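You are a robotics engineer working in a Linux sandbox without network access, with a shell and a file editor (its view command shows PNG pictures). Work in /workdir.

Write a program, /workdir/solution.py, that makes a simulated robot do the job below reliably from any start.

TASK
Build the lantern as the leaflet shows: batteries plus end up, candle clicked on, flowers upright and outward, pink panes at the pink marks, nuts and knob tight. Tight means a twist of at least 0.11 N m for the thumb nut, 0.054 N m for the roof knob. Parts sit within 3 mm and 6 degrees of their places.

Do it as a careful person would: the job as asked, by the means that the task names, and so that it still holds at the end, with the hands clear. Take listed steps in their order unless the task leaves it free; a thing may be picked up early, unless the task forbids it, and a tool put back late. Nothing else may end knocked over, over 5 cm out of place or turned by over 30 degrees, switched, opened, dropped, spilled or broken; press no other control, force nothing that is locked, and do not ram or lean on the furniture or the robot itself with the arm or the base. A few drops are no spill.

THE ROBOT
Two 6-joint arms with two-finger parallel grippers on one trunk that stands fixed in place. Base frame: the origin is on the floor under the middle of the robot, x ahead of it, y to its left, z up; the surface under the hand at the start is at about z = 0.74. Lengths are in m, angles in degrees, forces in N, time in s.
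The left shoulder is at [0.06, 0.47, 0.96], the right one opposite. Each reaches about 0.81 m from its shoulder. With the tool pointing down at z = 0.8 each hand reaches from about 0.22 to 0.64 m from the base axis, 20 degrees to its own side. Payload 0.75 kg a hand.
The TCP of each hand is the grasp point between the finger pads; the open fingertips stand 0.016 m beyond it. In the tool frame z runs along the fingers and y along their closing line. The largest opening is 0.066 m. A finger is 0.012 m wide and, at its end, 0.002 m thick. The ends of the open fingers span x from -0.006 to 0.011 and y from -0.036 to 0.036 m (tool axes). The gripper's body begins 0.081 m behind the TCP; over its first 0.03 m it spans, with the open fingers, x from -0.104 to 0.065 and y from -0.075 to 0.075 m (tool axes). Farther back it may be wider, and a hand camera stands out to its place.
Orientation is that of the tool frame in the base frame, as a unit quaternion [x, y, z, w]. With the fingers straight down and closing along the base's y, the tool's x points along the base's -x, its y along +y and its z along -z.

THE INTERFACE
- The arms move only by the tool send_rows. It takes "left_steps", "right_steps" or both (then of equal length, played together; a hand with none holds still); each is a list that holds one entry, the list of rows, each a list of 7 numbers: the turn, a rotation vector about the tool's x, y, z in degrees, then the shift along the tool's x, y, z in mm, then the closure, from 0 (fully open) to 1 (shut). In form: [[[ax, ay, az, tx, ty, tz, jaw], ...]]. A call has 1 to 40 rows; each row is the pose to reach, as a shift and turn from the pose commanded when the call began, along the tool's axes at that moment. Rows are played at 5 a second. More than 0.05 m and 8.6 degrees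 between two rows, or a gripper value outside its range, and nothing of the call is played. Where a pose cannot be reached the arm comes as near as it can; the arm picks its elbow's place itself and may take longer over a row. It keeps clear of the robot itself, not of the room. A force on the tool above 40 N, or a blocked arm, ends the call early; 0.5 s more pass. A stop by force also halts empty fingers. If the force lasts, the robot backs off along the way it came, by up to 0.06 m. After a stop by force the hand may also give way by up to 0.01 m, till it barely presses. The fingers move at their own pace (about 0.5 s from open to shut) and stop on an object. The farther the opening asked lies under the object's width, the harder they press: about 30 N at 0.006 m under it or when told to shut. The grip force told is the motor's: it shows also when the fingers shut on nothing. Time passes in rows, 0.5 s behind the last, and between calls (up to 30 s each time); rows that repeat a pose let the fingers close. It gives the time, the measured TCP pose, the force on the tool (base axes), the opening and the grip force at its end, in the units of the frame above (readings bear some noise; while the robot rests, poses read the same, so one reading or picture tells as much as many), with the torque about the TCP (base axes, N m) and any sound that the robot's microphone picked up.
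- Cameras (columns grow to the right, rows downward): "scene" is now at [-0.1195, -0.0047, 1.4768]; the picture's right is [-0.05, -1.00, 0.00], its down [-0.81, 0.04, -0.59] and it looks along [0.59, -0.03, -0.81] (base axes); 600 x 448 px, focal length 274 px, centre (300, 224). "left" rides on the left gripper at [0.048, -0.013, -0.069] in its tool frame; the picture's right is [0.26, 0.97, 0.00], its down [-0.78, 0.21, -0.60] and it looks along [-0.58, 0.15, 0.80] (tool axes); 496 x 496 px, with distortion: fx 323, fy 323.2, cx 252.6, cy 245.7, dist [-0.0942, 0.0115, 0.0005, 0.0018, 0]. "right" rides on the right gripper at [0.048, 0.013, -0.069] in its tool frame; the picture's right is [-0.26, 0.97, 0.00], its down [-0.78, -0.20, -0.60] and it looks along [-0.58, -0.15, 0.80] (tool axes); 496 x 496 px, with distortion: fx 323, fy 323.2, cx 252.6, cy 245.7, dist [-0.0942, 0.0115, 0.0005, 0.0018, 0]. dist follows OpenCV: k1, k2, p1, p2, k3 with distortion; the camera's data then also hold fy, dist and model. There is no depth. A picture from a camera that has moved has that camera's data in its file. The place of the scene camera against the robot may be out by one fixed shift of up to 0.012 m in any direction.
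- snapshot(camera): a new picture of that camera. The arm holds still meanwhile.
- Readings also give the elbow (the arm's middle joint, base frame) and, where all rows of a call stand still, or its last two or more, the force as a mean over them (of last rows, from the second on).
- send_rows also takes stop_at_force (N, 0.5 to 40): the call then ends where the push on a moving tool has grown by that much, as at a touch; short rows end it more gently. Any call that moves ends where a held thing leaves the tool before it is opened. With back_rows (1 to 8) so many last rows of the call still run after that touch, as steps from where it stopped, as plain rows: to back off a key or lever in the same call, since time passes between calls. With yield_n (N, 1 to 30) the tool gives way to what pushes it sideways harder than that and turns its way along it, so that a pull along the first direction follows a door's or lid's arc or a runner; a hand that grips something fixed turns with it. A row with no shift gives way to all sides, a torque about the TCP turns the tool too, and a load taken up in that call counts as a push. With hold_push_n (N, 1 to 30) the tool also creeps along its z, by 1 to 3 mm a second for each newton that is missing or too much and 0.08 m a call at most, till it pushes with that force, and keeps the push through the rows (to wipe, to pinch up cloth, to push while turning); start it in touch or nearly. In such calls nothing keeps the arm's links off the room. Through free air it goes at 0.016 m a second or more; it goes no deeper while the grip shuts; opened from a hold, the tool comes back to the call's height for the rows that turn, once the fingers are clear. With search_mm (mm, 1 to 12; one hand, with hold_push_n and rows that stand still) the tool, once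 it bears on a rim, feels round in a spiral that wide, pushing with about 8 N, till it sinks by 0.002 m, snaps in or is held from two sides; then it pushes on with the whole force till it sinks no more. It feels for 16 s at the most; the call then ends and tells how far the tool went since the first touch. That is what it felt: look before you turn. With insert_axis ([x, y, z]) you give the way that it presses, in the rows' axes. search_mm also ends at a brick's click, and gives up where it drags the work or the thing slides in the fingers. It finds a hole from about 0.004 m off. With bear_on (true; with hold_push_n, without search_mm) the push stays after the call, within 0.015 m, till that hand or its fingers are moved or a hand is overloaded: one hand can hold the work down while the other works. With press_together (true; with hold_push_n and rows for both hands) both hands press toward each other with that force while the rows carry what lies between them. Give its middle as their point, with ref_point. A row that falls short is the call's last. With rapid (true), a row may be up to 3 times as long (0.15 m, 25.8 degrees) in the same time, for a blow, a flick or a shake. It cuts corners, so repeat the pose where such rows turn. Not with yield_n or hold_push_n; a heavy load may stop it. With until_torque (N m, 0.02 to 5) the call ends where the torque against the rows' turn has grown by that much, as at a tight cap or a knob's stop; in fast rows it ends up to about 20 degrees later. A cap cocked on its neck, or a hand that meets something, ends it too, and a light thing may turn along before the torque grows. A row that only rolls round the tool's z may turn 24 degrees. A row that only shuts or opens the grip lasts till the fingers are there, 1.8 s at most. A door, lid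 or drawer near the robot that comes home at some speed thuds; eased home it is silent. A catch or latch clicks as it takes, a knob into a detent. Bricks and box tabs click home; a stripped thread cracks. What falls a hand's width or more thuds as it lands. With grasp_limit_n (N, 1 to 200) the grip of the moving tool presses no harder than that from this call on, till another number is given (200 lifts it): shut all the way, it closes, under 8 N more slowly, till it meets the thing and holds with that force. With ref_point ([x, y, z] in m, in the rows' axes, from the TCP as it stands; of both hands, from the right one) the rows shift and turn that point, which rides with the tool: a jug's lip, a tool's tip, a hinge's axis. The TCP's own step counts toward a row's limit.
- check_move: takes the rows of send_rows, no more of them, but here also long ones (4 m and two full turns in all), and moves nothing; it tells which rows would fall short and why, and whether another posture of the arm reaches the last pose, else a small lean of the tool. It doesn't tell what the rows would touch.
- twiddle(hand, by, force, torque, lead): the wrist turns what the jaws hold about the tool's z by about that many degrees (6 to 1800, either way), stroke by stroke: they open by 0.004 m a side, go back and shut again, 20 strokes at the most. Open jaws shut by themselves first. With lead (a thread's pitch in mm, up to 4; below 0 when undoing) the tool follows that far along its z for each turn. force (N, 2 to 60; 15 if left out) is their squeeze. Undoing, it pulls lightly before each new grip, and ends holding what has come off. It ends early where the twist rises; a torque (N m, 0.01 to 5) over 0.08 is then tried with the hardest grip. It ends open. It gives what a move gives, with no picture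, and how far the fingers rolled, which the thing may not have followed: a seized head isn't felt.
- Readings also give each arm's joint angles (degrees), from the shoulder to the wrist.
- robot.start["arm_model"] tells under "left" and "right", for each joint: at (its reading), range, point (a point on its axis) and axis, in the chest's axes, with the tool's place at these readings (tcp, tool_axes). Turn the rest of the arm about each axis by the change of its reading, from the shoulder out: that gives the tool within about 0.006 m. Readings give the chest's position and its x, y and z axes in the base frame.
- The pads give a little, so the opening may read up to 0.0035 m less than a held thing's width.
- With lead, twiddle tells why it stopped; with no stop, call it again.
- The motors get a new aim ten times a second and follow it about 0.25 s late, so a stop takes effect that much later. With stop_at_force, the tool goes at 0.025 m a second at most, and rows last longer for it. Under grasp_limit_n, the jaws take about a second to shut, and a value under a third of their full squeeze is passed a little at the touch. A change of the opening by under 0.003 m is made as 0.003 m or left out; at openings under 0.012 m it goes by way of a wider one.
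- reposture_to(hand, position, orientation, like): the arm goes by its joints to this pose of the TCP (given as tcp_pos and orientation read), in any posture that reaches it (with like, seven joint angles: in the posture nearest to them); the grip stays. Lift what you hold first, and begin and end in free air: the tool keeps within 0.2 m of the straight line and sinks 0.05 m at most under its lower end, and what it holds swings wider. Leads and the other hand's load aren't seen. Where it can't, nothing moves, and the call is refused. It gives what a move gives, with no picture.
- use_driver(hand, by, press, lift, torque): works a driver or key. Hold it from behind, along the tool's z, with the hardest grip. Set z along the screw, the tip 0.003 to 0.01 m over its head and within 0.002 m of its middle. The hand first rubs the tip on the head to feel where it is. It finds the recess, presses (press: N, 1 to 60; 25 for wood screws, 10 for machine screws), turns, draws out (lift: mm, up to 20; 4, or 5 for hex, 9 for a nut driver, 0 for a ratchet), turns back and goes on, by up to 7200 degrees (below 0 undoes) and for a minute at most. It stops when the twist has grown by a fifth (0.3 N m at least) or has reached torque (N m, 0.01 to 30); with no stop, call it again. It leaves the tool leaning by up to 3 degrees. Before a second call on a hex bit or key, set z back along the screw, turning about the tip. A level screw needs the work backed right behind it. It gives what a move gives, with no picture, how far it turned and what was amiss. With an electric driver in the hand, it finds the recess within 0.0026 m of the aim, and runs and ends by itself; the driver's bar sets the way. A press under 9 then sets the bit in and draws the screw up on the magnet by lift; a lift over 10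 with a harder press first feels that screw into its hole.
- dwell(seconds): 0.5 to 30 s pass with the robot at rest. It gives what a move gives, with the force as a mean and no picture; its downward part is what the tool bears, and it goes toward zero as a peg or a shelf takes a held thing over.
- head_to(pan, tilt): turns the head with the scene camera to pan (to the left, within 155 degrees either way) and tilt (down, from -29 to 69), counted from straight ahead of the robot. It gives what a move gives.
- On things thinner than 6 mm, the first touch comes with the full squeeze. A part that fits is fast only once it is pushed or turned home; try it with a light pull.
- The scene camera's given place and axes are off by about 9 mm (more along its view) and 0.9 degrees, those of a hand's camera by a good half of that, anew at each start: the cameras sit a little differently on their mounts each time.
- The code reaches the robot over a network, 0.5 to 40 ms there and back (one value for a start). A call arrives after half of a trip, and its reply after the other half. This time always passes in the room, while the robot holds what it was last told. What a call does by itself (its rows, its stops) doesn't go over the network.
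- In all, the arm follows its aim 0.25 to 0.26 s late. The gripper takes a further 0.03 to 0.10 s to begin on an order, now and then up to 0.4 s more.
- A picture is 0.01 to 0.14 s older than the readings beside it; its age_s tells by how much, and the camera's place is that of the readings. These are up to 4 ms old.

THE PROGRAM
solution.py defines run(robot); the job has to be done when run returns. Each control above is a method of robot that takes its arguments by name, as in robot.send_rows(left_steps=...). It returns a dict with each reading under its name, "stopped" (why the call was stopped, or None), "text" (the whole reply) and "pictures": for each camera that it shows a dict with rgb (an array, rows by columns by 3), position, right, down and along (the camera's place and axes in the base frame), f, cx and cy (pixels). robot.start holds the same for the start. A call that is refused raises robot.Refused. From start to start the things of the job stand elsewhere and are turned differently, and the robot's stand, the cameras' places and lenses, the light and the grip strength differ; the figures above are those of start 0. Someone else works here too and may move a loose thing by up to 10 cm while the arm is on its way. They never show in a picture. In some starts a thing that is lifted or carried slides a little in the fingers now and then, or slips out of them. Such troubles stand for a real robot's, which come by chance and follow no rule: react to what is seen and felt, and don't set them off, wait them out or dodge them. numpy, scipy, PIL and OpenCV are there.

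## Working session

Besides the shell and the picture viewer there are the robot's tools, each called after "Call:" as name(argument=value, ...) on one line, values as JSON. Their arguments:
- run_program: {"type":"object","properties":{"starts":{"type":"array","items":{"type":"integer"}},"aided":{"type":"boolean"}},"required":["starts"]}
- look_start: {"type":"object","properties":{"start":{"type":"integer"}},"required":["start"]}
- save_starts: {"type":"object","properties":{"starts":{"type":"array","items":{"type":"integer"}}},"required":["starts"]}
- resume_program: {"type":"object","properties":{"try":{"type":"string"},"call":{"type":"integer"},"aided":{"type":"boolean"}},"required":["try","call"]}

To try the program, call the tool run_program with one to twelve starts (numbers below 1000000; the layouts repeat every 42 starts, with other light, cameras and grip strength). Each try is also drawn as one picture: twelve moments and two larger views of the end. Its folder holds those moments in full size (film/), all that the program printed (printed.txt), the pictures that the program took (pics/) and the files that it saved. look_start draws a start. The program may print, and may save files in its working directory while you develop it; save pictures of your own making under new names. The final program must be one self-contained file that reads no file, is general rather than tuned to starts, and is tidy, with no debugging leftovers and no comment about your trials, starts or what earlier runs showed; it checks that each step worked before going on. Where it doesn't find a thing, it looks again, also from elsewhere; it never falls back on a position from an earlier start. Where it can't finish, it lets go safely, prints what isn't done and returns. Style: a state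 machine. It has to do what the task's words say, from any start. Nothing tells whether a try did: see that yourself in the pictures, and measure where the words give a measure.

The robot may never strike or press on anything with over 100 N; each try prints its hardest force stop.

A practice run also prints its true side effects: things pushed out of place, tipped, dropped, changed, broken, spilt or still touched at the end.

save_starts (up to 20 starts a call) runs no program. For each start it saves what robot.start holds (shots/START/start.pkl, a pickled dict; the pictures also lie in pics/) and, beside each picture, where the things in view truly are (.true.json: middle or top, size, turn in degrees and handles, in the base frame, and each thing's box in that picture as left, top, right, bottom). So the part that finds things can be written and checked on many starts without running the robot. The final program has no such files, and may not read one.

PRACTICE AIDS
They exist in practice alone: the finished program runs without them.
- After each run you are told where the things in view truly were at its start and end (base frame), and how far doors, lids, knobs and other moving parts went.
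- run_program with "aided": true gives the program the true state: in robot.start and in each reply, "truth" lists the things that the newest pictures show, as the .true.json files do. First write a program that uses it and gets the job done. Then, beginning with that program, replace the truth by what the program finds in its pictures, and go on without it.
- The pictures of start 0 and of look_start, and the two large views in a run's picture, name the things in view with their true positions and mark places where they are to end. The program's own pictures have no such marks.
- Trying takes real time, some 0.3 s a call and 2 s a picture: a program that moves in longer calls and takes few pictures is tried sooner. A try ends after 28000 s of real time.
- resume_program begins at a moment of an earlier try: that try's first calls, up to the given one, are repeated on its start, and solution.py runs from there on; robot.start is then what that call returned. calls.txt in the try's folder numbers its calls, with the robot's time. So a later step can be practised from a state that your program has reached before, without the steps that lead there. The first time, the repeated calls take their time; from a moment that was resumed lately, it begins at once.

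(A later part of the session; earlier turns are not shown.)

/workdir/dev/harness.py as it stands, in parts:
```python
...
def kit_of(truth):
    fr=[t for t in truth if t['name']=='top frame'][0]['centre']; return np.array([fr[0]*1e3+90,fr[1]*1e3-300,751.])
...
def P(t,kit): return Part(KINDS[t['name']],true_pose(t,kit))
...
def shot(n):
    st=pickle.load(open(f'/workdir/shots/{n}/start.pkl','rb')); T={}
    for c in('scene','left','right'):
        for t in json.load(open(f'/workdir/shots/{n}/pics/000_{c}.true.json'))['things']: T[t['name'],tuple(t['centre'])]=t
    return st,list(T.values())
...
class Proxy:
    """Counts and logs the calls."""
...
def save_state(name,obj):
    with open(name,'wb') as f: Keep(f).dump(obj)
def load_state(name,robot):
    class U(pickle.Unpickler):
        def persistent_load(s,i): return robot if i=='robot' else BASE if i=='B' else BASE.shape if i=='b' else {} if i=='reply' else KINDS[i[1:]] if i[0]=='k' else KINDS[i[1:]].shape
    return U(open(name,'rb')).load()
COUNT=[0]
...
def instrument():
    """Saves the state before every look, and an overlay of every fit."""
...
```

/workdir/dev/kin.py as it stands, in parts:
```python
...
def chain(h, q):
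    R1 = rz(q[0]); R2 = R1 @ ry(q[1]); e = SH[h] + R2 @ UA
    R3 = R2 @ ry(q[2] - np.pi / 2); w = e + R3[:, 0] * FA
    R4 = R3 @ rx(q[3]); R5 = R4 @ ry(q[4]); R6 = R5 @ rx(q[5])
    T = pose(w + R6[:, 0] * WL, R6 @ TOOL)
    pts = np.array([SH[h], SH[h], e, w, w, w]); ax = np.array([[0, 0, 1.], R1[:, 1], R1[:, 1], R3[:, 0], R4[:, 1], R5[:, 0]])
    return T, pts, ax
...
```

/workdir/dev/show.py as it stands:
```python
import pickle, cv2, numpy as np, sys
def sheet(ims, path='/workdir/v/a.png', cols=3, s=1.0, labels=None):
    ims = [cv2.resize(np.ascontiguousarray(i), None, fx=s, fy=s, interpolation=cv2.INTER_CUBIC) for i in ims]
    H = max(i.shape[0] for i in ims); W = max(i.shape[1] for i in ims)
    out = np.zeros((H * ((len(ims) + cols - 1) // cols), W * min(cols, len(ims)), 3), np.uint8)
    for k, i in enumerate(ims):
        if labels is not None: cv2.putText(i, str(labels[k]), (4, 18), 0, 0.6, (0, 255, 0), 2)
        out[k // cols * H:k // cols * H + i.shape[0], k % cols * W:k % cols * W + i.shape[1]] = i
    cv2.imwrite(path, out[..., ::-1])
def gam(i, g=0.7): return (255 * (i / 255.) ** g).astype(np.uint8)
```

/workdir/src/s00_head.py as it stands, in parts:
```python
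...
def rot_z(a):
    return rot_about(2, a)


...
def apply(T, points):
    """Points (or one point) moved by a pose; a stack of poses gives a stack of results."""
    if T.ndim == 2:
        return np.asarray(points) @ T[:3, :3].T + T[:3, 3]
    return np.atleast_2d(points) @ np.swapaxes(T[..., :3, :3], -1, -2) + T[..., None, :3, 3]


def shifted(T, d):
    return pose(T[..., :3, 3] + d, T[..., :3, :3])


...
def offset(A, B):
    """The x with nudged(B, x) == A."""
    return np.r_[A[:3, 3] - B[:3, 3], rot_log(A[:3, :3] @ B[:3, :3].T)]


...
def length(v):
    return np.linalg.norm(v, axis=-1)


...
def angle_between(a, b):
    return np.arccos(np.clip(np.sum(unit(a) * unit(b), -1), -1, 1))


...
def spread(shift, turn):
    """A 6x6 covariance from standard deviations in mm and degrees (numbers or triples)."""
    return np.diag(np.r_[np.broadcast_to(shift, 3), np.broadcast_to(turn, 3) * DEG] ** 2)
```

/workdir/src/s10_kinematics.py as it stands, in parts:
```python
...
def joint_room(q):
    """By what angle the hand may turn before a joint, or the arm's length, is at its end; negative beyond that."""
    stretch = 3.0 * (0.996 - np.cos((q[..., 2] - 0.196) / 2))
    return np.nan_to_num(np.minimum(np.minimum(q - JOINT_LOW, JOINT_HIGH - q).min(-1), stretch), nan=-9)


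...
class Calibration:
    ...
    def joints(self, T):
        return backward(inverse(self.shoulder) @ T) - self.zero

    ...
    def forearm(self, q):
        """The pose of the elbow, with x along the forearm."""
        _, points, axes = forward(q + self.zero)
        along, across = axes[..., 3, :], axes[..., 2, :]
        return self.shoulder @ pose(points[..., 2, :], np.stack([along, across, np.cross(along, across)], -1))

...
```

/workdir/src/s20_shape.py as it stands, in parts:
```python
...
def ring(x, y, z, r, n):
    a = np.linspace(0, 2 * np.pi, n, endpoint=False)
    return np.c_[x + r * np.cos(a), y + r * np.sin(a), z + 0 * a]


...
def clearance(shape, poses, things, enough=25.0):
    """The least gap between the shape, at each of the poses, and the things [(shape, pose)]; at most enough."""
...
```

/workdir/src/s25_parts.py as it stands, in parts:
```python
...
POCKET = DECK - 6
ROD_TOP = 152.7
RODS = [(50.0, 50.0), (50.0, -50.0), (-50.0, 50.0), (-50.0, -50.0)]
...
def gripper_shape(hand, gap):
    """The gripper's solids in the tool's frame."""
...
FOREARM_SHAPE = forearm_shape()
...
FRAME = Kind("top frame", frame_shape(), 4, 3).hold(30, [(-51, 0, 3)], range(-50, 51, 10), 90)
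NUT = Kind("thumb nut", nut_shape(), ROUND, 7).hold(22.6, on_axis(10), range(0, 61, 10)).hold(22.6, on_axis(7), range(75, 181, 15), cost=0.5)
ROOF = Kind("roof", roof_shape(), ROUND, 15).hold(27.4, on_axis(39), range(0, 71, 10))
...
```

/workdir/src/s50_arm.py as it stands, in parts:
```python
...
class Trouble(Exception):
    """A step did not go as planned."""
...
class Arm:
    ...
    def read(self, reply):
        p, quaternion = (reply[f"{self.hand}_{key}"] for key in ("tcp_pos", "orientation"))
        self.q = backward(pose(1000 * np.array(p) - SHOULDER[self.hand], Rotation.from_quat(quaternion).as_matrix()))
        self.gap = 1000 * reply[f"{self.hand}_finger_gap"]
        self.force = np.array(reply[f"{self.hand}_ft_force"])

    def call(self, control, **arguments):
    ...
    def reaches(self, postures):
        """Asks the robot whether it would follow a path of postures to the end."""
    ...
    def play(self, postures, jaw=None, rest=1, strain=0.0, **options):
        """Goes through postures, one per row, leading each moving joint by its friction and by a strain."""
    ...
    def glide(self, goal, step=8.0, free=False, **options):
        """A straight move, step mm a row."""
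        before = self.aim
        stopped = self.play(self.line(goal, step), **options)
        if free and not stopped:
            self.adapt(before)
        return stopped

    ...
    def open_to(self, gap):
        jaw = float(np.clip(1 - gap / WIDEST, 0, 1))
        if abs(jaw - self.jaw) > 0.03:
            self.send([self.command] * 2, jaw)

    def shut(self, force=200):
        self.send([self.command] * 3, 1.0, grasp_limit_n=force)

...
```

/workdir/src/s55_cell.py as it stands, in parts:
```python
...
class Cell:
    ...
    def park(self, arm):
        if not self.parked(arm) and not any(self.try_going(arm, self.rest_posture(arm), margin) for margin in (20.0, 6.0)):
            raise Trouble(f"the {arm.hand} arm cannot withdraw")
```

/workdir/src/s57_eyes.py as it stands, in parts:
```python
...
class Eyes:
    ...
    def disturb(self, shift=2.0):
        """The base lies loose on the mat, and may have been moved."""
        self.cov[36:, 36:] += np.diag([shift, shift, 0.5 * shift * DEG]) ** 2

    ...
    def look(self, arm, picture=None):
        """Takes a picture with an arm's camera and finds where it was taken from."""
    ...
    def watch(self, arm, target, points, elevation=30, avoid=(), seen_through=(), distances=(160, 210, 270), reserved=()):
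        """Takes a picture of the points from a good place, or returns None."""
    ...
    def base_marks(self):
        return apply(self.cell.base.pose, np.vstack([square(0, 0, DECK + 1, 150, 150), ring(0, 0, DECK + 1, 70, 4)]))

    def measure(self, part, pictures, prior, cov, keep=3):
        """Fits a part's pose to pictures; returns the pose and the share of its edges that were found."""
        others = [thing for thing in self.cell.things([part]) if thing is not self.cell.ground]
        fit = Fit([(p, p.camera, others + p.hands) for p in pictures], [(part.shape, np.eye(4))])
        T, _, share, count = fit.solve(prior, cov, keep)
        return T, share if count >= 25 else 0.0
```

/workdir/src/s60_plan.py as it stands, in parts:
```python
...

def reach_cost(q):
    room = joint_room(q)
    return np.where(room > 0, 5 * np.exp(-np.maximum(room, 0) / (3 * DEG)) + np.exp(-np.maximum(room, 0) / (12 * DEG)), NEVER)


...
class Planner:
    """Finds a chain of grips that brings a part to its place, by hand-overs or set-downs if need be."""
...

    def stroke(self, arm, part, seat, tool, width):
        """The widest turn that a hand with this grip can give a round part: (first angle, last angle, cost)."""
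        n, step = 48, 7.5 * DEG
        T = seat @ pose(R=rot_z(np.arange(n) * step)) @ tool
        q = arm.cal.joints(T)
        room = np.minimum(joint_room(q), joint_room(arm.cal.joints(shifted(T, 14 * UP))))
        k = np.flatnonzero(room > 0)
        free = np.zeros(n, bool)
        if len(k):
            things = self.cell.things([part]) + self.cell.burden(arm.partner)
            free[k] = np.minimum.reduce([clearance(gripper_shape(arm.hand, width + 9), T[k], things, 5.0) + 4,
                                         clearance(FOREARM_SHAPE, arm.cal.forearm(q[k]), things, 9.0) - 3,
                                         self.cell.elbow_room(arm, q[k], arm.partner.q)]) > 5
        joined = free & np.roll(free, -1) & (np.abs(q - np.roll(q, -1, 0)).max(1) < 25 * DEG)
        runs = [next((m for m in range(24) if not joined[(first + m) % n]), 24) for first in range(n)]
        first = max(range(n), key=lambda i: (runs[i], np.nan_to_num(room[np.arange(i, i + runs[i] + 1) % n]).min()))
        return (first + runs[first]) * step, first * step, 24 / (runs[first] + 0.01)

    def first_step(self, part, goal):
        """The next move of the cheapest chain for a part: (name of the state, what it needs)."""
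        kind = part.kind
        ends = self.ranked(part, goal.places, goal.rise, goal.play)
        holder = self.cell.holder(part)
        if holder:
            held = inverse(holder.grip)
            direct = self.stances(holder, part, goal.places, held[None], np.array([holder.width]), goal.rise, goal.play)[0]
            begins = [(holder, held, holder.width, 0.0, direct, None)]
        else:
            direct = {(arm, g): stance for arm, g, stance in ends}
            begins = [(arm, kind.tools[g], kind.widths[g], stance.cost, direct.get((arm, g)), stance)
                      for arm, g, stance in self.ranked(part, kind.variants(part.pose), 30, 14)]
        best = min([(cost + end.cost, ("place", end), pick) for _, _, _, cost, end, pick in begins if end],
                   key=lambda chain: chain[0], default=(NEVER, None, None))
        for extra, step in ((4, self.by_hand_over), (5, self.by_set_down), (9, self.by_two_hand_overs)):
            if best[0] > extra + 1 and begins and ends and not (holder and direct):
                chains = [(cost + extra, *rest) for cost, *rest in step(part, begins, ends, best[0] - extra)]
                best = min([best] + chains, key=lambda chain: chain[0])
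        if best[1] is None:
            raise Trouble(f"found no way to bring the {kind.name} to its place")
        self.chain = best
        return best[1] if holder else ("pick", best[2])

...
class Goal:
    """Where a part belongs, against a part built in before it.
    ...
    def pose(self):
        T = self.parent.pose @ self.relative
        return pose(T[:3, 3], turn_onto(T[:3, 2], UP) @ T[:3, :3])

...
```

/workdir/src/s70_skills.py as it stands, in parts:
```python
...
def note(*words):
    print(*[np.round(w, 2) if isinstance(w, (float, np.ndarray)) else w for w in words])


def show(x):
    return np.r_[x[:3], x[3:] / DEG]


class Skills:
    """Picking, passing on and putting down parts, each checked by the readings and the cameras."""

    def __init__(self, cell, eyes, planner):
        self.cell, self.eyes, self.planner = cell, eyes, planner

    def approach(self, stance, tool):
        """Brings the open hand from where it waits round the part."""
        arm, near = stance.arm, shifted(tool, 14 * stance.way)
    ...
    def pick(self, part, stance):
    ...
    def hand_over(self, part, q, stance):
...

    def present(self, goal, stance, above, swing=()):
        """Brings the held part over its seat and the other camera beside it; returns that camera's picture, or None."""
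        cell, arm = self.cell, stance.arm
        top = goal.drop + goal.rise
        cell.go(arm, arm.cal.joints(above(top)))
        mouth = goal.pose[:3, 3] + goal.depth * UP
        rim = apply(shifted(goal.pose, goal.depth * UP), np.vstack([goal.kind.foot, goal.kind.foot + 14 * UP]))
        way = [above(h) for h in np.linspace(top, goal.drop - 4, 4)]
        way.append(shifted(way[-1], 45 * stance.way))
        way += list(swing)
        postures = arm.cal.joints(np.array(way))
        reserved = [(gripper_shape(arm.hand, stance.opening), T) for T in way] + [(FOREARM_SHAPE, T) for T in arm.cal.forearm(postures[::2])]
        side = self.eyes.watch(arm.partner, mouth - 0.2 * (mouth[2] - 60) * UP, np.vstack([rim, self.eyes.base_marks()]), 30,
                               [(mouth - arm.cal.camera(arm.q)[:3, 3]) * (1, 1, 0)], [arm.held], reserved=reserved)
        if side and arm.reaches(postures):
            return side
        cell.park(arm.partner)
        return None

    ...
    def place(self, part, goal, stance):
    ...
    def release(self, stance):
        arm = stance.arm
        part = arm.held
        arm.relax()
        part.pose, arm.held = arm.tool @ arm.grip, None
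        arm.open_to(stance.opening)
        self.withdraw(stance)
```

Call:
resume_program(try="026_start4", call=644, aided=true)

```text
start 4: the program ran to its end; ended at 1228 s after 117 calls; force stops 0; side effects: none; picture: runs/027_start4/film.png
truly, at the start (base frame, m): battery holder middle [0.405, -0.15, 0.774], turned -90.0 degrees; battery middle [0.605, -0.13, 0.765], turned 124.0 degrees; battery middle [0.415, -0.339, 0.776], turned -174.0 degrees; corner post middle [0.545, 0.15, 0.811], turned -90.0 degrees; corner post middle [0.545, 0.21, 0.811], turned -90.0 degrees; corner post middle [0.545, 0.27, 0.811], turned -90.0 degrees; corner post middle [0.545, 0.33, 0.811], turned -90.0 degrees; pink flower pane middle [0.553, -0.18, 0.807], turned -90.0 degrees; blue flower pane middle [0.553, -0.31, 0.807], turned -90.0 degrees; pink flower pane middle [0.483, -0.18, 0.807], turned -90.0 degrees; blue flower pane middle [0.483, -0.31, 0.807], turned -90.0 degrees; top frame middle [0.39, 0.3, 0.768], turned -90.0 degrees; lantern roof middle [0.312, 0.159, 0.778], turned -95.0 degrees; candle middle [0.405, -0.245, 0.793], turned 90.0 degrees; thumb nut middle [0.326, -0.091, 0.757], turned -140.0 degrees; thumb nut middle [0.261, -0.213, 0.746], turned 106.0 degrees
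truly, at the end (base frame, m): corner post middle [0.531, 0.05, 0.827], turned -90.0 degrees; corner post middle [0.431, 0.05, 0.827], turned -92.0 degrees; corner post middle [0.431, -0.051, 0.827], turned -89.0 degrees; pink flower pane middle [0.43, 0.0, 0.829], turned -90.0 degrees; blue flower pane middle [0.481, 0.049, 0.829], turned -180.0 degrees; pink flower pane middle [0.531, 0.0, 0.829], turned 90.0 degrees; top frame middle [0.481, 0.0, 0.89], turned 0.0 degrees; lantern roof middle [0.312, 0.159, 0.778], turned -95.0 degrees; thumb nut middle [0.431, -0.05, 0.899], turned -68.0 degrees; thumb nut middle [0.261, -0.213, 0.746], turned 106.0 degrees; thumb nut middle [0.318, -0.276, 0.757], turned -95.0 degrees; thumb nut middle [0.262, -0.328, 0.746], turned 171.0 degrees; roof knob middle [0.369, -0.314, 0.76], turned 110.0 degrees; lantern base middle [0.481, 0.0, 0.828], turned -90.0 degrees; lantern work board middle [0.435, 0.0, 0.754], turned -90.0 degrees; lantern leaflet middle [0.769, -0.006, 0.873], turned -98.0 degrees
0 0.0 32.8 [ 0.04  0.05  0.04  0.02 -0.01 -0.03] 0.02 -0.09 [] | nut [-55.0] -0.07 [ 0.54 -0.71  0.43]
10 8.1 22.4 [-0.02 -0.03 -0.01  0.01 -0.01 -0.06] -0.02 -0.49 [] | nut [-55.0] -0.0 [ 0.89 -0.69  0.43]
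0 0.0 33.1 [0.04 0.   0.01 0.02 0.03 0.01] 0.02 -0.42 [] | nut [-55.0] 0.12 [ 0.81 -0.96  0.39]
15 14.1 22.2 [-0.02 -0.03  0.04  0.01 -0.02 -0.14] -0.03 -0.59 [] | nut [-56.0] 0.1 [ 0.68 -0.78  0.41]
22 18.0 22.0 [-0.08 -0.12  0.12  0.02 -0.11 -0.22] -0.07 -0.86 [0.26 0.29 0.26 0.22 0.2  0.16] | nut [-57.0] -0.06 [ 0.78 -0.73  0.26]
0 0.1 32.8 [ 0.04  0.07  0.05  0.02  0.01 -0.02] 0.03 -0.21 [] | nut [-57.0] 0.07 [ 0.58 -0.9   0.45]
200 32.8 21.8 [-0.21 -0.   -0.07 -0.16 -0.21 -0.05] -0.12 -1.13 [0.22 0.19 0.17 0.17 0.14 0.12] | nut [-65.0] 0.03 [ 0.8  -0.93  0.25]
200 32.7 21.5 [-0.13  0.05 -0.04 -0.17 -0.16 -0.05] -0.08 -0.96 [0.16 0.15 0.14 0.14 0.13 0.09] | nut [-67.0] -0.01 [ 0.91 -0.85  0.27]
200 32.9 21.5 [-0.02  0.04 -0.07 -0.19 -0.1  -0.03] -0.06 -0.86 [0.13 0.13 0.11 0.09 0.08 0.05] | nut [-68.0] -0.02 [ 1.44 -0.64  0.14]
```

```bash
cd /workdir
cd dev; cat > t.py <<'EOF'
from harness import *
import collections
D=collections.defaultdict(list)
for n in range(42):
    st,truth=shot(n); kit=kit_of(truth)
    for t in truth:
        if t['name'] in('thumb nut','battery','candle','battery holder','lantern roof','roof knob'): D[t['name']].append((n,*np.round(np.array(t['centre'])*1e3-kit).astype(int),int(t['tilt']),int(t['centre'][0]*1e3),int(t['centre'][1]*1e3)))
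for k,v in D.items():
    a=np.array(v); print(k,len(v),'kit x',a[:,1].min(),a[:,1].max(),'y',a[:,2].min(),a[:,2].max(),'abs x',a[:,5].min(),a[:,5].max(),'y',a[:,6].min(),a[:,6].max()); print('   ',sorted(collections.Counter((int(r[4]),int(r[3])) for r in v).items()))
import matplotlib
EOF
python t.py 2>&1 | grep -v Error | cut -c1-700
```

```text
battery holder 42 kit x -233 168 y -426 187 abs x 251 682 y -476 126
    [((0, 12), 7), ((0, 23), 23), ((10, 13), 1), ((11, 14), 2), ((12, 14), 2), ((17, 17), 1), ((18, 17), 1), ((18, 18), 1), ((22, 19), 1), ((24, 18), 1), ((25, 19), 1), ((38, 19), 1)]
lantern roof 42 kit x -195 165 y 95 429 abs x 285 645 y -3 379
    [((0, 16), 1), ((0, 27), 37), ((4, 19), 3), ((11, 22), 1)]
candle 42 kit x -153 -31 y -304 -211 abs x 355 461 y -368 -211
    [((0, 42), 19), ((90, 27), 23)]
thumb nut 92 kit x -237 -94 y -314 76 abs x 226 434 y -360 76
    [((0, -5), 20), ((0, 6), 65), ((30, -2), 1), ((32, -2), 1), ((33, -2), 1), ((52, 0), 2), ((90, 0), 1), ((90, 1), 1)]
battery 76 kit x -241 144 y -339 300 abs x 215 673 y -358 250
    [((0, 14), 22), ((0, 25), 48), ((90, -4), 6)]
Traceback (most recent call last):
  File "/workdir/dev/t.py", line 10, in <module>
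    import matplotlib
```

```bash
cd /workdir; python - <<'EOF'
p='src/s60_plan.py'; s=open(p).read()
a=s.index('    def stroke(self'); b=s.index('    def first_step(')
s=s[:a]+'''    def strokes(self, arm, part, centre):
        """For each grip from above, the widest turn that the arm can give a round part at centre; best first."""
        kind, n, step, found = part.kind, 48, 7.5 * DEG, []
        things = self.cell.things([part])
        for tool, width in zip(kind.tools, kind.widths):
            pitch = angle_between(tool[:3, 2], -UP)
            T = pose(centre, rot_z(np.arange(n) * step)) @ tool
            q = arm.cal.joints(T)
            room = np.minimum(joint_room(q), joint_room(arm.cal.joints(shifted(T, 14 * UP))))
            k = np.flatnonzero(room > 3 * DEG)
            if pitch > 65 * DEG or not len(k):
                continue
            free = np.zeros(n, bool)
            free[k] = np.minimum(clearance(gripper_shape(arm.hand, width + 11), T[k], things, 5.0) + 8,
                                 clearance(FOREARM_SHAPE, arm.cal.forearm(q[k]), things, 12.0)) > 9
            joined = free & np.roll(free, -1) & (np.abs(q - np.roll(q, -1, 0)).max(1) < 20 * DEG)
            runs = [next((m for m in range(20) if not joined[(first + m) % n]), 20) for first in range(n)]
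            first = max(range(n), key=lambda i: (runs[i], room[np.arange(i, i + runs[i] + 1) % n].min()))
            if runs[first] > 4:
                found.append(Stroke(arm, tool, width, (first + runs[first]) * step, first * step, 20 / runs[first] + 0.5 * pitch))
        return sorted(found, key=lambda stroke: stroke.cost)

'''+s[b:]
s=s.replace('''def reach_cost(q):''','''class Stroke:
    """A grip on a round part and the angles about the upright between which the arm can swing it, clockwise."""

    def __init__(self, arm, grip, width, first, last, cost):
        self.arm, self.grip, self.width, self.first, self.last, self.cost = arm, grip, width, first, last, cost

    def tools(self, centre, start=0.0, end=1.0, sink=0.0):
        """The tool's poses, about 7.5 degrees apart, along a share of the stroke."""
        share = np.linspace(0, 1, int(abs(end - start) * (self.first - self.last) / (7.4 * DEG)) + 2)
        angles = self.first + (start + (end - start) * share) * (self.last - self.first)
        return pose(centre - sink * share[:, None] * UP, rot_z(angles)) @ self.grip

    def postures(self, *way):
        return self.arm.cal.joints(self.tools(*way))


def reach_cost(q):''')
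open(p,'w').write(s)

p='src/s50_arm.py'; s=open(p).read()
s=s.replace('''        self.force = np.array(reply[f"{self.hand}_ft_force"])
''','''        self.force, self.torque = (np.array(reply[f"{self.hand}_{key}"]) for key in ("ft_force", "wrist_torque"))
''')
open(p,'w').write(s)

p='src/s70_skills.py'; s=open(p).read()
s=s.replace('''        postures = arm.cal.joints(np.array(way))
        reserved = [(gripper_shape(arm.hand, stance.opening), T) for T in way] + [(FOREARM_SHAPE, T) for T in arm.cal.forearm(postures[::2])]
''','''        postures, reserved = arm.cal.joints(np.array(way)), swept(arm, stance.opening, way)
''').replace("        way += list(swing)\n","").replace("above, swing=()):","above):")
s=s.replace('''class Skills:''','''def swept(arm, opening, tools):
    """The room that an arm needs along some poses of its tool, as things."""
    forearms = arm.cal.forearm(arm.cal.joints(np.array(tools)[::2]))
    return [(gripper_shape(arm.hand, opening), T) for T in tools] + [(FOREARM_SHAPE, T) for T in forearms]


class Skills:''')
s+='''
    def gauge(self, part, goal, arms):
        """Finds a nut or knob on its thread; returns how high it stands over its seat."""
        self.eyes.disturb(1.5)
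        pictures = [self.eyes.look(arm) for arm in arms]
        prior = pose(np.r_[goal.pose[:2, 3], part.pose[2, 3]])
        T, share = self.eyes.measure(part, pictures, prior, spread((0.7, 0.7, 1.5), 1))
        if share < 0.3:
            raise Trouble(f"the {part.kind.name} is not on its thread")
        part.pose = pose(T[:3, 3])
        return T[2, 3] - goal.pose[2, 3]

    def swing(self, stroke, centre, force, pieces=1):
        """Goes back open, grips with the force and makes one stroke; returns the twist read after each piece of it."""
        arm, twists = stroke.arm, []
        stopped = arm.play(stroke.postures(centre + 0.5 * UP, 1, 0))
        if force and not stopped:
            arm.shut(force)
            if abs(arm.gap - stroke.width) > 4:
                stopped = "nothing between the fingers"
        for k in range(pieces):
            stopped = stopped or arm.play(stroke.postures(centre + 0.5 * UP, k / pieces, (k + 1) / pieces, 1.5 / pieces))
            twists.append(arm.torque @ arm.tool[:3, 2] / arm.tool[2, 2])
        arm.open_to(stroke.width + 11)
        if stopped:
            raise Trouble(f"the turning hand was stopped: {stopped}")
        return np.array(twists)

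    def run_down(self, part, goal, stroke, cameras, force):
        """Turns a nut or knob stroke by stroke until it sits on its seat and sinks no more."""
        strokes = int(np.ceil(250 * DEG / (stroke.first - stroke.last)))
        heights = [self.gauge(part, goal, cameras)]
        while len(heights) < 3 or heights[-3] - heights[-1] > 0.45:
            for _ in range(strokes):
                self.swing(stroke, part.pose[:3, 3], force)
            heights.append(self.gauge(part, goal, cameras))
            note("  height", heights[-1], part.pose[:2, 3] - goal.pose[:2, 3], show(offset(self.cell.base.pose, np.eye(4)))[[0, 1, 5]])
        if heights[-1] > 1.2:
            raise Trouble(f"the {part.kind.name} does not run down its thread")

    def tighten(self, part, stroke, force, twist):
        """Turns until the fingers slip, and measures the twist against that of a stroke with open fingers."""
        idle = self.swing(stroke, part.pose[:3, 3], 0, 7)
        for _ in range(4):
            found = self.swing(stroke, part.pose[:3, 3], force, 7) - idle
            note("  twist", found)
            if found.max() >= twist:
                return found.max()
        raise Trouble(f"the {part.kind.name} does not get tight")

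    def take_up(self, stroke, part):
        """Brings the open hand round a nut or knob, at the end of its stroke."""
        arm = stroke.arm
        tool = stroke.tools(part.pose[:3, 3])[-1]
        arm.open_to(stroke.width + 11)
        self.cell.go(arm, arm.cal.joints(shifted(tool, 14 * UP - 12 * tool[:3, 2])))
        return tool

    def screw(self, part, goal):
        cell = self.cell
        stroke = min((s for arm in cell.arms for s in self.planner.strokes(arm, part, goal.pose[:3, 3])[:1]), key=lambda s: s.cost)
        arm, centre = stroke.arm, part.pose[:3, 3]
        note("  stroke", arm.hand, stroke.first / DEG, stroke.last / DEG, angle_between(stroke.grip[:3, 2], -UP) / DEG)
        tool = self.take_up(stroke, part)
        marks = np.vstack([apply(part.pose, ring(0, 0, 6, 11, 8)), self.eyes.base_marks()])
        side = self.eyes.watch(arm.partner, centre - 30 * UP, marks, 15, seen_through=[part], reserved=swept(arm, 40, stroke.tools(centre)[::2]))
        if not side or not arm.reaches(stroke.postures(centre, 1, 0)):
            cell.park(arm.partner)
            side = None
        cameras = [arm.partner, arm] if side else [arm]
        self.gauge(part, goal, cameras)
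        arm.glide(stroke.tools(part.pose[:3, 3])[-1], 3.0, free=True)
        self.run_down(part, goal, stroke, cameras, 200)
        self.tighten(part, stroke, 200, 0.13)
        arm.glide(shifted(arm.cal.tool(arm.aim), 14 * UP - 12 * tool[:3, 2]), 5.0, free=True)
'''
open(p,'w').write(s)
p='src/s25_parts.py'; s=open(p).read()
s=s.replace("ROD_TOP = 152.7","ROD_TOP = 152.8")
open(p,'w').write(s)
EOF
ls runs/027_start4/ck*; cat > solution.py <<'EOF'
import sys; sys.path.insert(0, '/workdir/dev')
from harness import *
def run(robot):
    robot=Proxy(robot,761); instrument()
    cell,eyes,kit,part,goal,a0,a1,st_g=load_state(f'/workdir/runs/027_start4/ck761.pkl',robot)
    pl=Planner(cell); sk=Skills(cell,eyes,pl); B=cell.base; one=lambda k:[p for p in cell.parts if p.kind is k][0]
    cell.parts+=[P(t,kit) for t in robot.start['truth'] if t['name'] in('thumb nut','roof knob') and all(length(P(t,kit).middle-p.middle)>8 for p in cell.parts)]
    print([(p.kind.name,p.pose[:3,3]) for p in cell.parts if not p.built])
    arm=cell.arms[1]; arm.glide(shifted(arm.cal.tool(arm.aim),20*UP),5.)
    J=[Goal(NUT,B,pose((x,y,POCKET+126)),11.2,7,11) for x,y in ((50,50),(-50,50),(50,-50))]+[Goal(ROOF,one(FRAME),pose((0,0,.4)),5.6)]
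    try:
      while J:
        save_state(f'ck{robot.n}.pkl',(cell,eyes,J,kit))
        goal=J.pop(0); kind=goal.kind
        part=min([p for p in cell.parts if p.kind is kind and not p.built],key=lambda p:p.pose[0,3])
        while not part.built:
            state,x=pl.first_step(part,goal); note(kind.name,state,'call',robot.n,'fit',COUNT[0],pl.chain[0])
            if state=='pick': sk.pick(part,x)
            elif state=='hand_over': sk.hand_over(part,*x)
            else:
                sk.place(part,goal,x)
                sk.release(x); part.built=True
                if kind is NUT: sk.screw(part,goal)
                else:
                    pics=[eyes.look(a) for a in cell.arms[::1 if x.arm.hand=='right' else -1]]
                    part.pose,s=eyes.measure(part,pics,goal.pose,spread((1,1,3),1.5)); note('  seated',s,show(offset(part.pose,goal.pose)),'base',show(offset(cell.base.pose,np.eye(4)))[[0,1,5]])
      save_state(f'ck{robot.n}.pkl',(cell,eyes,J,kit))
    finally: pickle.dump(robot.log,open('log.pkl','wb'))
EOF
```

```text
runs/027_start4/ck761.pkl
```

Call:
resume_program(try="027_start4", call=761, aided=true)

```text
start 4: the program crashed; ended at 1886 s after 293 calls; force stops 0; side effects: none; picture: runs/028_start4/film.png
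truly, at the start (base frame, m): battery holder middle [0.405, -0.15, 0.774], turned -90.0 degrees; battery middle [0.605, -0.13, 0.765], turned 124.0 degrees; battery middle [0.415, -0.339, 0.776], turned -174.0 degrees; corner post middle [0.545, 0.15, 0.811], turned -90.0 degrees; corner post middle [0.545, 0.21, 0.811], turned -90.0 degrees; corner post middle [0.545, 0.27, 0.811], turned -90.0 degrees; corner post middle [0.545, 0.33, 0.811], turned -90.0 degrees; pink flower pane middle [0.553, -0.18, 0.807], turned -90.0 degrees; blue flower pane middle [0.553, -0.31, 0.807], turned -90.0 degrees; pink flower pane middle [0.483, -0.18, 0.807], turned -90.0 degrees; blue flower pane middle [0.483, -0.31, 0.807], turned -90.0 degrees; top frame middle [0.39, 0.3, 0.768], turned -90.0 degrees; lantern roof middle [0.312, 0.159, 0.778], turned -95.0 degrees; candle middle [0.405, -0.245, 0.793], turned 90.0 degrees; thumb nut middle [0.326, -0.091, 0.757], turned -140.0 degrees; thumb nut middle [0.261, -0.213, 0.746], turned 106.0 degrees
truly, at the end (base frame, m): corner post middle [0.548, 0.053, 0.827], turned -98.0 degrees; corner post middle [0.534, -0.045, 0.827], turned 82.0 degrees; corner post middle [0.449, 0.068, 0.827], turned -100.0 degrees; corner post middle [0.435, -0.031, 0.827], turned -97.0 degrees; pink flower pane middle [0.442, 0.019, 0.829], turned -98.0 degrees; blue flower pane middle [0.499, 0.06, 0.829], turned 172.0 degrees; pink flower pane middle [0.541, 0.004, 0.829], turned 81.0 degrees; blue flower pane middle [0.485, -0.038, 0.829], turned -8.0 degrees; top frame middle [0.491, 0.012, 0.89], turned -8.0 degrees; lantern roof middle [0.313, 0.159, 0.778], turned -95.0 degrees; candle middle [0.492, 0.012, 0.819], turned 157.0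 degrees; thumb nut middle [0.435, -0.031, 0.899], turned -76.0 degrees; thumb nut middle [0.319, -0.276, 0.757], turned -95.0 degrees; thumb nut middle [0.449, 0.068, 0.899], turned 5.0 degrees; roof knob middle [0.37, -0.314, 0.76], turned 110.0 degrees; lantern base middle [0.491, 0.012, 0.828], turned -98.0 degrees
er miss [-0.74 -0.18 -1.89] [0. 0. 0.]
  entered [-0.3   0.11 -5.18]
  down [0.03 0.38 5.9 ]
  stroke left 375.0 262.5 40.0
  height 5.32 [-0.34  0.31] [ 2.34 -0.28  0.29]
  height 4.32 [-0.31  0.36] [3.24 0.15 0.32]
  height 3.47 [-0.25  0.38] [3.8  0.43 0.21]
  height 2.52 [-0.27  0.46] [4.52 1.16 0.53]
  height 1.54 [-0.32  0.21] [5.16 1.77 0.9 ]
  height 0.55 [-0.4   0.07] [5.9  2.3  0.93]
  height 0.33 [-0.32  0.18] [6.41 3.08 1.24]
  height 0.31 [-0.22  0.23] [7.56 3.87 1.24]
  twist [-0.01  0.13  0.06  0.06 -0.01  0.27  0.15]
thumb nut pick call 931 fit 13 4.41
  before grasp 0.65 [ 0.43 -0.21 -0.24  0.2   0.12 -0.  ]
  approach miss [-0.72  0.09 -0.08]
  gap 21.8 of 22.6
  in hand 0.59 [-1.11 -0.42  0.8  -0.16 -0.53  0.01] [{False: None, True: None}] [7.56 3.87 1.24]
thumb nut place call 942 fit 15 1.18
  in hand 0.64 [ 1.32  0.33 -1.27 -0.04  0.91  0.02] [{False: None, True: 0.53}, {False: 0.77, True: 0.67}] [7.87 4.19 1.3 ]
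  hover miss [-0.19 -0.18 -2.03] [ 0.56 -0.49  0.  ]
  entered [-1.38  0.54 -5.21]
  down [-1.18  1.02  5.97]
  stroke left 300.0 150.0 0.0
  height 5.53 [-0.46  0.41] [6.67 6.64 0.81]
  height 4.79 [-0.45  0.43] [6.89 7.57 0.12]
  height 3.98 [-0.38  0.38] [ 6.63  8.35 -0.13]
  height 3.08 [-0.36  0.42] [ 5.94  8.86 -0.1 ]
  height 2.3 [-0.42  0.43] [ 6.14  8.81 -0.16]
  height 1.31 [-0.44  0.49] [ 6.27  8.81 -0.26]
  height 0.59 [-0.33  0.47] [ 6.63  9.13 -0.41]
   !! call 1053 stopped: stopped in row 17 (left hand): the held thing left the tool; the commanded pose is now the measured one
Traceback (most recent call last):
  File "solution.py", line 23, in run
    if kind is NUT: sk.screw(part,goal)
                    ~~~~~~~~^^^^^^^^^^^
  File "/workdir/src/s70_skills.py", line 285, in screw
    self.run_down(part, goal, stroke, cameras, 200)
    ~~~~~~~~~~~~~^^^^^^^^^^^^^^^^^^^^^^^^^^^^^^^^^^
  File "/workdir/src/s70_skills.py", line 247, in run_down
    self.swing(stroke, part.pose[:3, 3], force)
    ~~~~~~~~~~^^^^^^^^^^^^^^^^^^^^^^^^^^^^^^^^^
  File "/workdir/src/s70_skills.py", line 238, in swing
    raise Trouble(f"the turning hand was stopped: {stopped}")
s50_arm.Trouble: the turning hand was stopped: stopped in row 17 (left hand): the held thing left the tool; the commanded pose is now the measured one
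```

```bash
cd /workdir; python - <<'EOF'
p='src/s70_skills.py'; s=open(p).read()
a=s.index('    def swing(self'); b=s.index('    def take_up(')
s=s[:a]+'''    def regrip(self, stroke, centre, start, end, force):
        """Swings the open hand back from one share of the stroke to another and grips with the force."""
        arm = stroke.arm
        arm.open_to(stroke.width + 11)
        if arm.play(stroke.postures(centre + 0.5 * UP, start, end)):
            raise Trouble("the turning hand was stopped")
        if force:
            arm.shut(force)
            if abs(arm.gap - stroke.width) > 4:
                raise Trouble("the turning hand missed its grip")

    def run_down(self, part, goal, stroke, cameras):
        """Turns a nut or knob with a light grip, stroke by stroke, until it sits on its seat and sinks no more."""
        arm, strokes = stroke.arm, int(np.ceil(250 * DEG / stroke.angle))
        heights = [self.gauge(part, goal, cameras)]
        while len(heights) < 3 or heights[-3] - heights[-1] > 0.45:
            home = -self.cell.base.pose[:3, 3]
            for _ in range(strokes):
                self.regrip(stroke, part.pose[:3, 3], 1, 0, 12)
                if arm.play(stroke.postures(part.pose[:3, 3] + 0.5 * UP + min(0.1, 0.8 / length(home)) * home, 0, 1, 1.5)):
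                    raise Trouble("the turning hand was stopped")
            arm.open_to(stroke.width + 11)
            heights.append(self.gauge(part, goal, cameras))
            note("  height", heights[-1], part.pose[:2, 3] - goal.pose[:2, 3], show(offset(self.cell.base.pose, np.eye(4)))[[0, 1, 5]])
        if heights[-1] > 1.2:
            raise Trouble(f"the {part.kind.name} does not run down its thread")

    def twists(self, stroke, centre, shares):
        """Turns on step by step, and yields the twist about the upright that is read after each step."""
        arm = stroke.arm
        for start, end in zip(shares, shares[1:]):
            if arm.play(stroke.postures(centre, start, end)[1:]):
                raise Trouble("the turning hand was stopped")
            yield arm.torque @ arm.tool[:3, 2] / arm.tool[2, 2]

    def tighten(self, part, goal, stroke, cameras, needed):
        """Turns with the hardest grip, in small steps, until the twist is well over what is needed; returns that twist."""
        arm, best = stroke.arm, 0.0
        shares = 0.5 + np.arange(-5, 6) * min(0.1, 4 * DEG / stroke.angle)
        self.regrip(stroke, part.pose[:3, 3], 1, shares[0], 0)
        idle = np.median(list(self.twists(stroke, part.pose[:3, 3], shares[::2])))
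        for _ in range(4):
            self.regrip(stroke, part.pose[:3, 3], shares[-1], shares[0], 200)
            last = 0.0
            for twist in self.twists(stroke, part.pose[:3, 3], shares):
                best, last = max(best, min(last, twist - idle)), twist - idle
                self.eyes.disturb(3); self.eyes.look(cameras[0]); note("    twist", last, idle, show(offset(self.cell.base.pose, np.eye(4)))[[0, 1, 5]], [t["yaw"] for t in self.cell.robot.truth if length(np.array(t["centre"]) * 1e3 - apply(self.cell.kit, part.middle)) < 10])
                if best > 1.5 * needed:
                    break
            arm.open_to(stroke.width + 11)
            self.gauge(part, goal, cameras)
            if best > 1.5 * needed:
                break
        if best < needed:
            raise Trouble(f"the {part.kind.name} does not get tight")
        return best

'''+s[b:]
s=s.replace('''        self.run_down(part, goal, stroke, cameras, 200)
        self.tighten(part, stroke, 200, 0.13)''','''        self.run_down(part, goal, stroke, cameras)
        self.tighten(part, goal, stroke, cameras, 0.11)''')
open(p,'w').write(s)
p='src/s60_plan.py'; s=open(p).read()
s=s.replace('''self.first, self.last, self.cost = arm, grip, width, first, last, cost
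''','''self.first, self.angle, self.cost = arm, grip, width, first, angle, cost
''').replace("def __init__(self, arm, grip, width, first, last, cost):","def __init__(self, arm, grip, width, first, angle, cost):")
s=s.replace("abs(end - start) * (self.first - self.last) /","abs(end - start) * self.angle /").replace("angles = self.first + (start + (end - start) * share) * (self.last - self.first)","angles = self.first - (start + (end - start) * share) * self.angle")
s=s.replace("(first + runs[first]) * step, first * step, 20 /","(first + runs[first]) * step, runs[first] * step, 20 /")
open(p,'w').write(s)
p='src/s70_skills.py'; s=open(p).read()
s=s.replace("stroke.first / DEG, stroke.last / DEG","stroke.first / DEG, stroke.angle / DEG")
open(p,'w').write(s)
p='solution.py'; s=open(p).read()
a=s.index("    robot=Proxy"); b=s.index("    try:")
s=s[:a]+'''    robot=Proxy(robot,931); instrument()
    cell,eyes,J,kit=load_state(f'/workdir/runs/028_start4/ck931.pkl',robot)
    pl=Planner(cell); sk=Skills(cell,eyes,pl)
'''+s[b:]
open(p,'w').write(s)
EOF
```

```text
(no output)
```

Call:
resume_program(try="028_start4", call=931, aided=true)

```text
start 4: the program ran to its end; ended at 2415 s after 400 calls; force stops 0; side effects: none; picture: runs/029_start4/film.png
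truly, at the start (base frame, m): battery holder middle [0.405, -0.15, 0.774], turned -90.0 degrees; battery middle [0.605, -0.13, 0.765], turned 124.0 degrees; battery middle [0.415, -0.339, 0.776], turned -174.0 degrees; corner post middle [0.545, 0.15, 0.811], turned -90.0 degrees; corner post middle [0.545, 0.21, 0.811], turned -90.0 degrees; corner post middle [0.545, 0.27, 0.811], turned -90.0 degrees; corner post middle [0.545, 0.33, 0.811], turned -90.0 degrees; pink flower pane middle [0.553, -0.18, 0.807], turned -90.0 degrees; blue flower pane middle [0.553, -0.31, 0.807], turned -90.0 degrees; pink flower pane middle [0.483, -0.18, 0.807], turned -90.0 degrees; blue flower pane middle [0.483, -0.31, 0.807], turned -90.0 degrees; top frame middle [0.39, 0.3, 0.768], turned -90.0 degrees; lantern roof middle [0.312, 0.159, 0.778], turned -95.0 degrees; candle middle [0.405, -0.245, 0.793], turned 90.0 degrees; thumb nut middle [0.326, -0.091, 0.757], turned -140.0 degrees; thumb nut middle [0.261, -0.213, 0.746], turned 106.0 degrees
truly, at the end (base frame, m): corner post middle [0.544, -0.052, 0.827], turned 92.0 degrees; corner post middle [0.44, 0.045, 0.827], turned -90.0 degrees; corner post middle [0.444, -0.056, 0.827], turned -87.0 degrees; pink flower pane middle [0.441, -0.005, 0.829], turned -87.0 degrees; blue flower pane middle [0.494, -0.054, 0.829], turned 2.0 degrees; top frame middle [0.492, -0.003, 0.89], turned 2.0 degrees; lantern roof middle [0.492, -0.003, 0.914], turned 2.0 degrees; thumb nut middle [0.444, -0.055, 0.899], turned -65.0 degrees; thumb nut middle [0.54, 0.048, 0.899], turned -53.0 degrees; thumb nut middle [0.543, -0.052, 0.899], turned 165.0 degrees; thumb nut middle [0.44, 0.045, 0.899], turned 31.0 degrees; roof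 knob middle [0.369, -0.314, 0.76], turned 110.0 degrees; lantern base middle [0.492, -0.003, 0.828], turned -88.0 degrees; lantern work board middle [0.435, 0.0, 0.754], turned -90.0 degrees; lantern leaflet middle [0.769, -0.006, 0.873], turned -98.0 degrees
0.43] [5.44 7.93 1.43]
  height 0.42 [-0.38  0.31] [5.71 8.24 1.19]
  height 0.4 [-0.42  0.31] [5.8  8.32 1.  ]
    twist 0.2 0.01 [5.6  8.37 1.04] [34.0]
    twist 0.12 0.01 [5.49 8.34 0.97] [34.0]
    twist 0.05 0.01 [5.52 8.44 1.04] [34.0]
    twist 0.1 0.01 [5.43 8.44 1.02] [34.0]
    twist 0.21 0.01 [5.47 8.46 1.04] [32.0]
    twist 0.23 0.01 [5.42 8.5  1.05] [29.0]
thumb nut pick call 1091 fit 15 2.76
  before grasp 0.79 [ 0.93 -0.43 -0.04  0.31  0.22 -0.  ]
  approach miss [ 1.8  -0.33 -0.67]
  gap 21.3 of 22.6
  in hand 0.69 [ 0.52 -0.14 -0.28  0.27 -0.91  0.24] [{False: None, True: None}] [5.92 8.1  0.93]
thumb nut place call 1100 fit 17 0.78
  in hand 0.66 [ 0.08  0.43 -0.79  0.26 -0.41  0.34] [{False: 0.75, True: 0.73}, {False: 0.75, True: 0.72}] [6.16 8.3  0.98]
  hover miss [-0.02  0.04 -1.82] [0. 0. 0.]
  entered [ 0.59 -0.3  -0.25]
  entered [-1.46  0.41 -2.21]
  entered [-0.5  -0.01 -4.32]
  down [-0.14 -0.14  6.7 ]
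  stroke right 450.0 97.5 40.0
  height 5.76 [-0.63 -0.15] [6.97 8.52 1.43]
  height 4.92 [-0.28 -0.27] [7.   6.68 1.11]
  height 4.31 [-0.64 -0.19] [7.71 5.5  1.09]
  height 3.56 [-0.79 -0.21] [7.97 4.23 1.04]
  height 2.83 [-0.84 -0.16] [8.41 3.18 1.05]
  height 1.89 [-0.28 -0.33] [9.05 0.75 0.32]
  height 1.32 [-0.88 -0.19] [ 9.94 -0.85  0.48]
  height 0.55 [-0.76 -0.15] [10.34 -1.97  0.78]
  height 0.53 [-0.57  0.2 ] [11.07 -2.2   1.22]
  height 0.55 [-0.52  0.12] [11.88 -2.72  1.93]
    twist 0.15 -0.06 [12.22 -3.32  2.44] [172.0]
    twist 0.08 -0.06 [12.11 -3.38  2.43] [171.0]
    twist 0.1 -0.06 [12.11 -3.32  2.4 ] [171.0]
    twist 0.12 -0.06 [12.11 -3.19  2.29] [171.0]
    twist -0.0 -0.06 [12.11 -3.19  2.26] [171.0]
    twist 0.11 -0.06 [12.02 -3.42  2.14] [171.0]
    twist 0.14 -0.06 [12.   -3.37  2.09] [170.0]
    twist 0.17 -0.06 [11.99 -3.36  2.04] [167.0]
    twist 0.23 -0.06 [11.98 -3.34  2.04] [165.0]
roof pick call 1300 fit 31 0.43
  before grasp 0.75 [ 0.84 -0.23  0.77 -0.38  0.08  0.  ]
  approach miss [ 0.49 -1.07 -0.11]
  gap 26.4 of 27.4
  in hand 0.59 [ 0.35  0.45 -0.07 -0.23 -0.43 -0.33] [{False: 0.7, True: None}] [12.02 -3.64  2.18]
roof place call 1310 fit 33 0.27
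  in hand 0.58 [ 0.12 -0.52  0.34 -0.02 -0.1   0.04] [{False: 0.9, True: 0.88}, {False: 0.76, True: 0.57}] [11.94 -3.65  2.24]
  hover miss [-0.77  0.1  -0.91] [ 1.24 -0.47  0.  ]
  entered [ 1.03 -0.85 -1.21]
  entered [-0.33  0.61 -5.04]
  down [ 0.46 -0.09  0.3 ]
  seated 0.7 [ 0.04  0.05  0.08 -0.17 -0.16  0.  ] base [12.09 -3.71  2.4 ]
```

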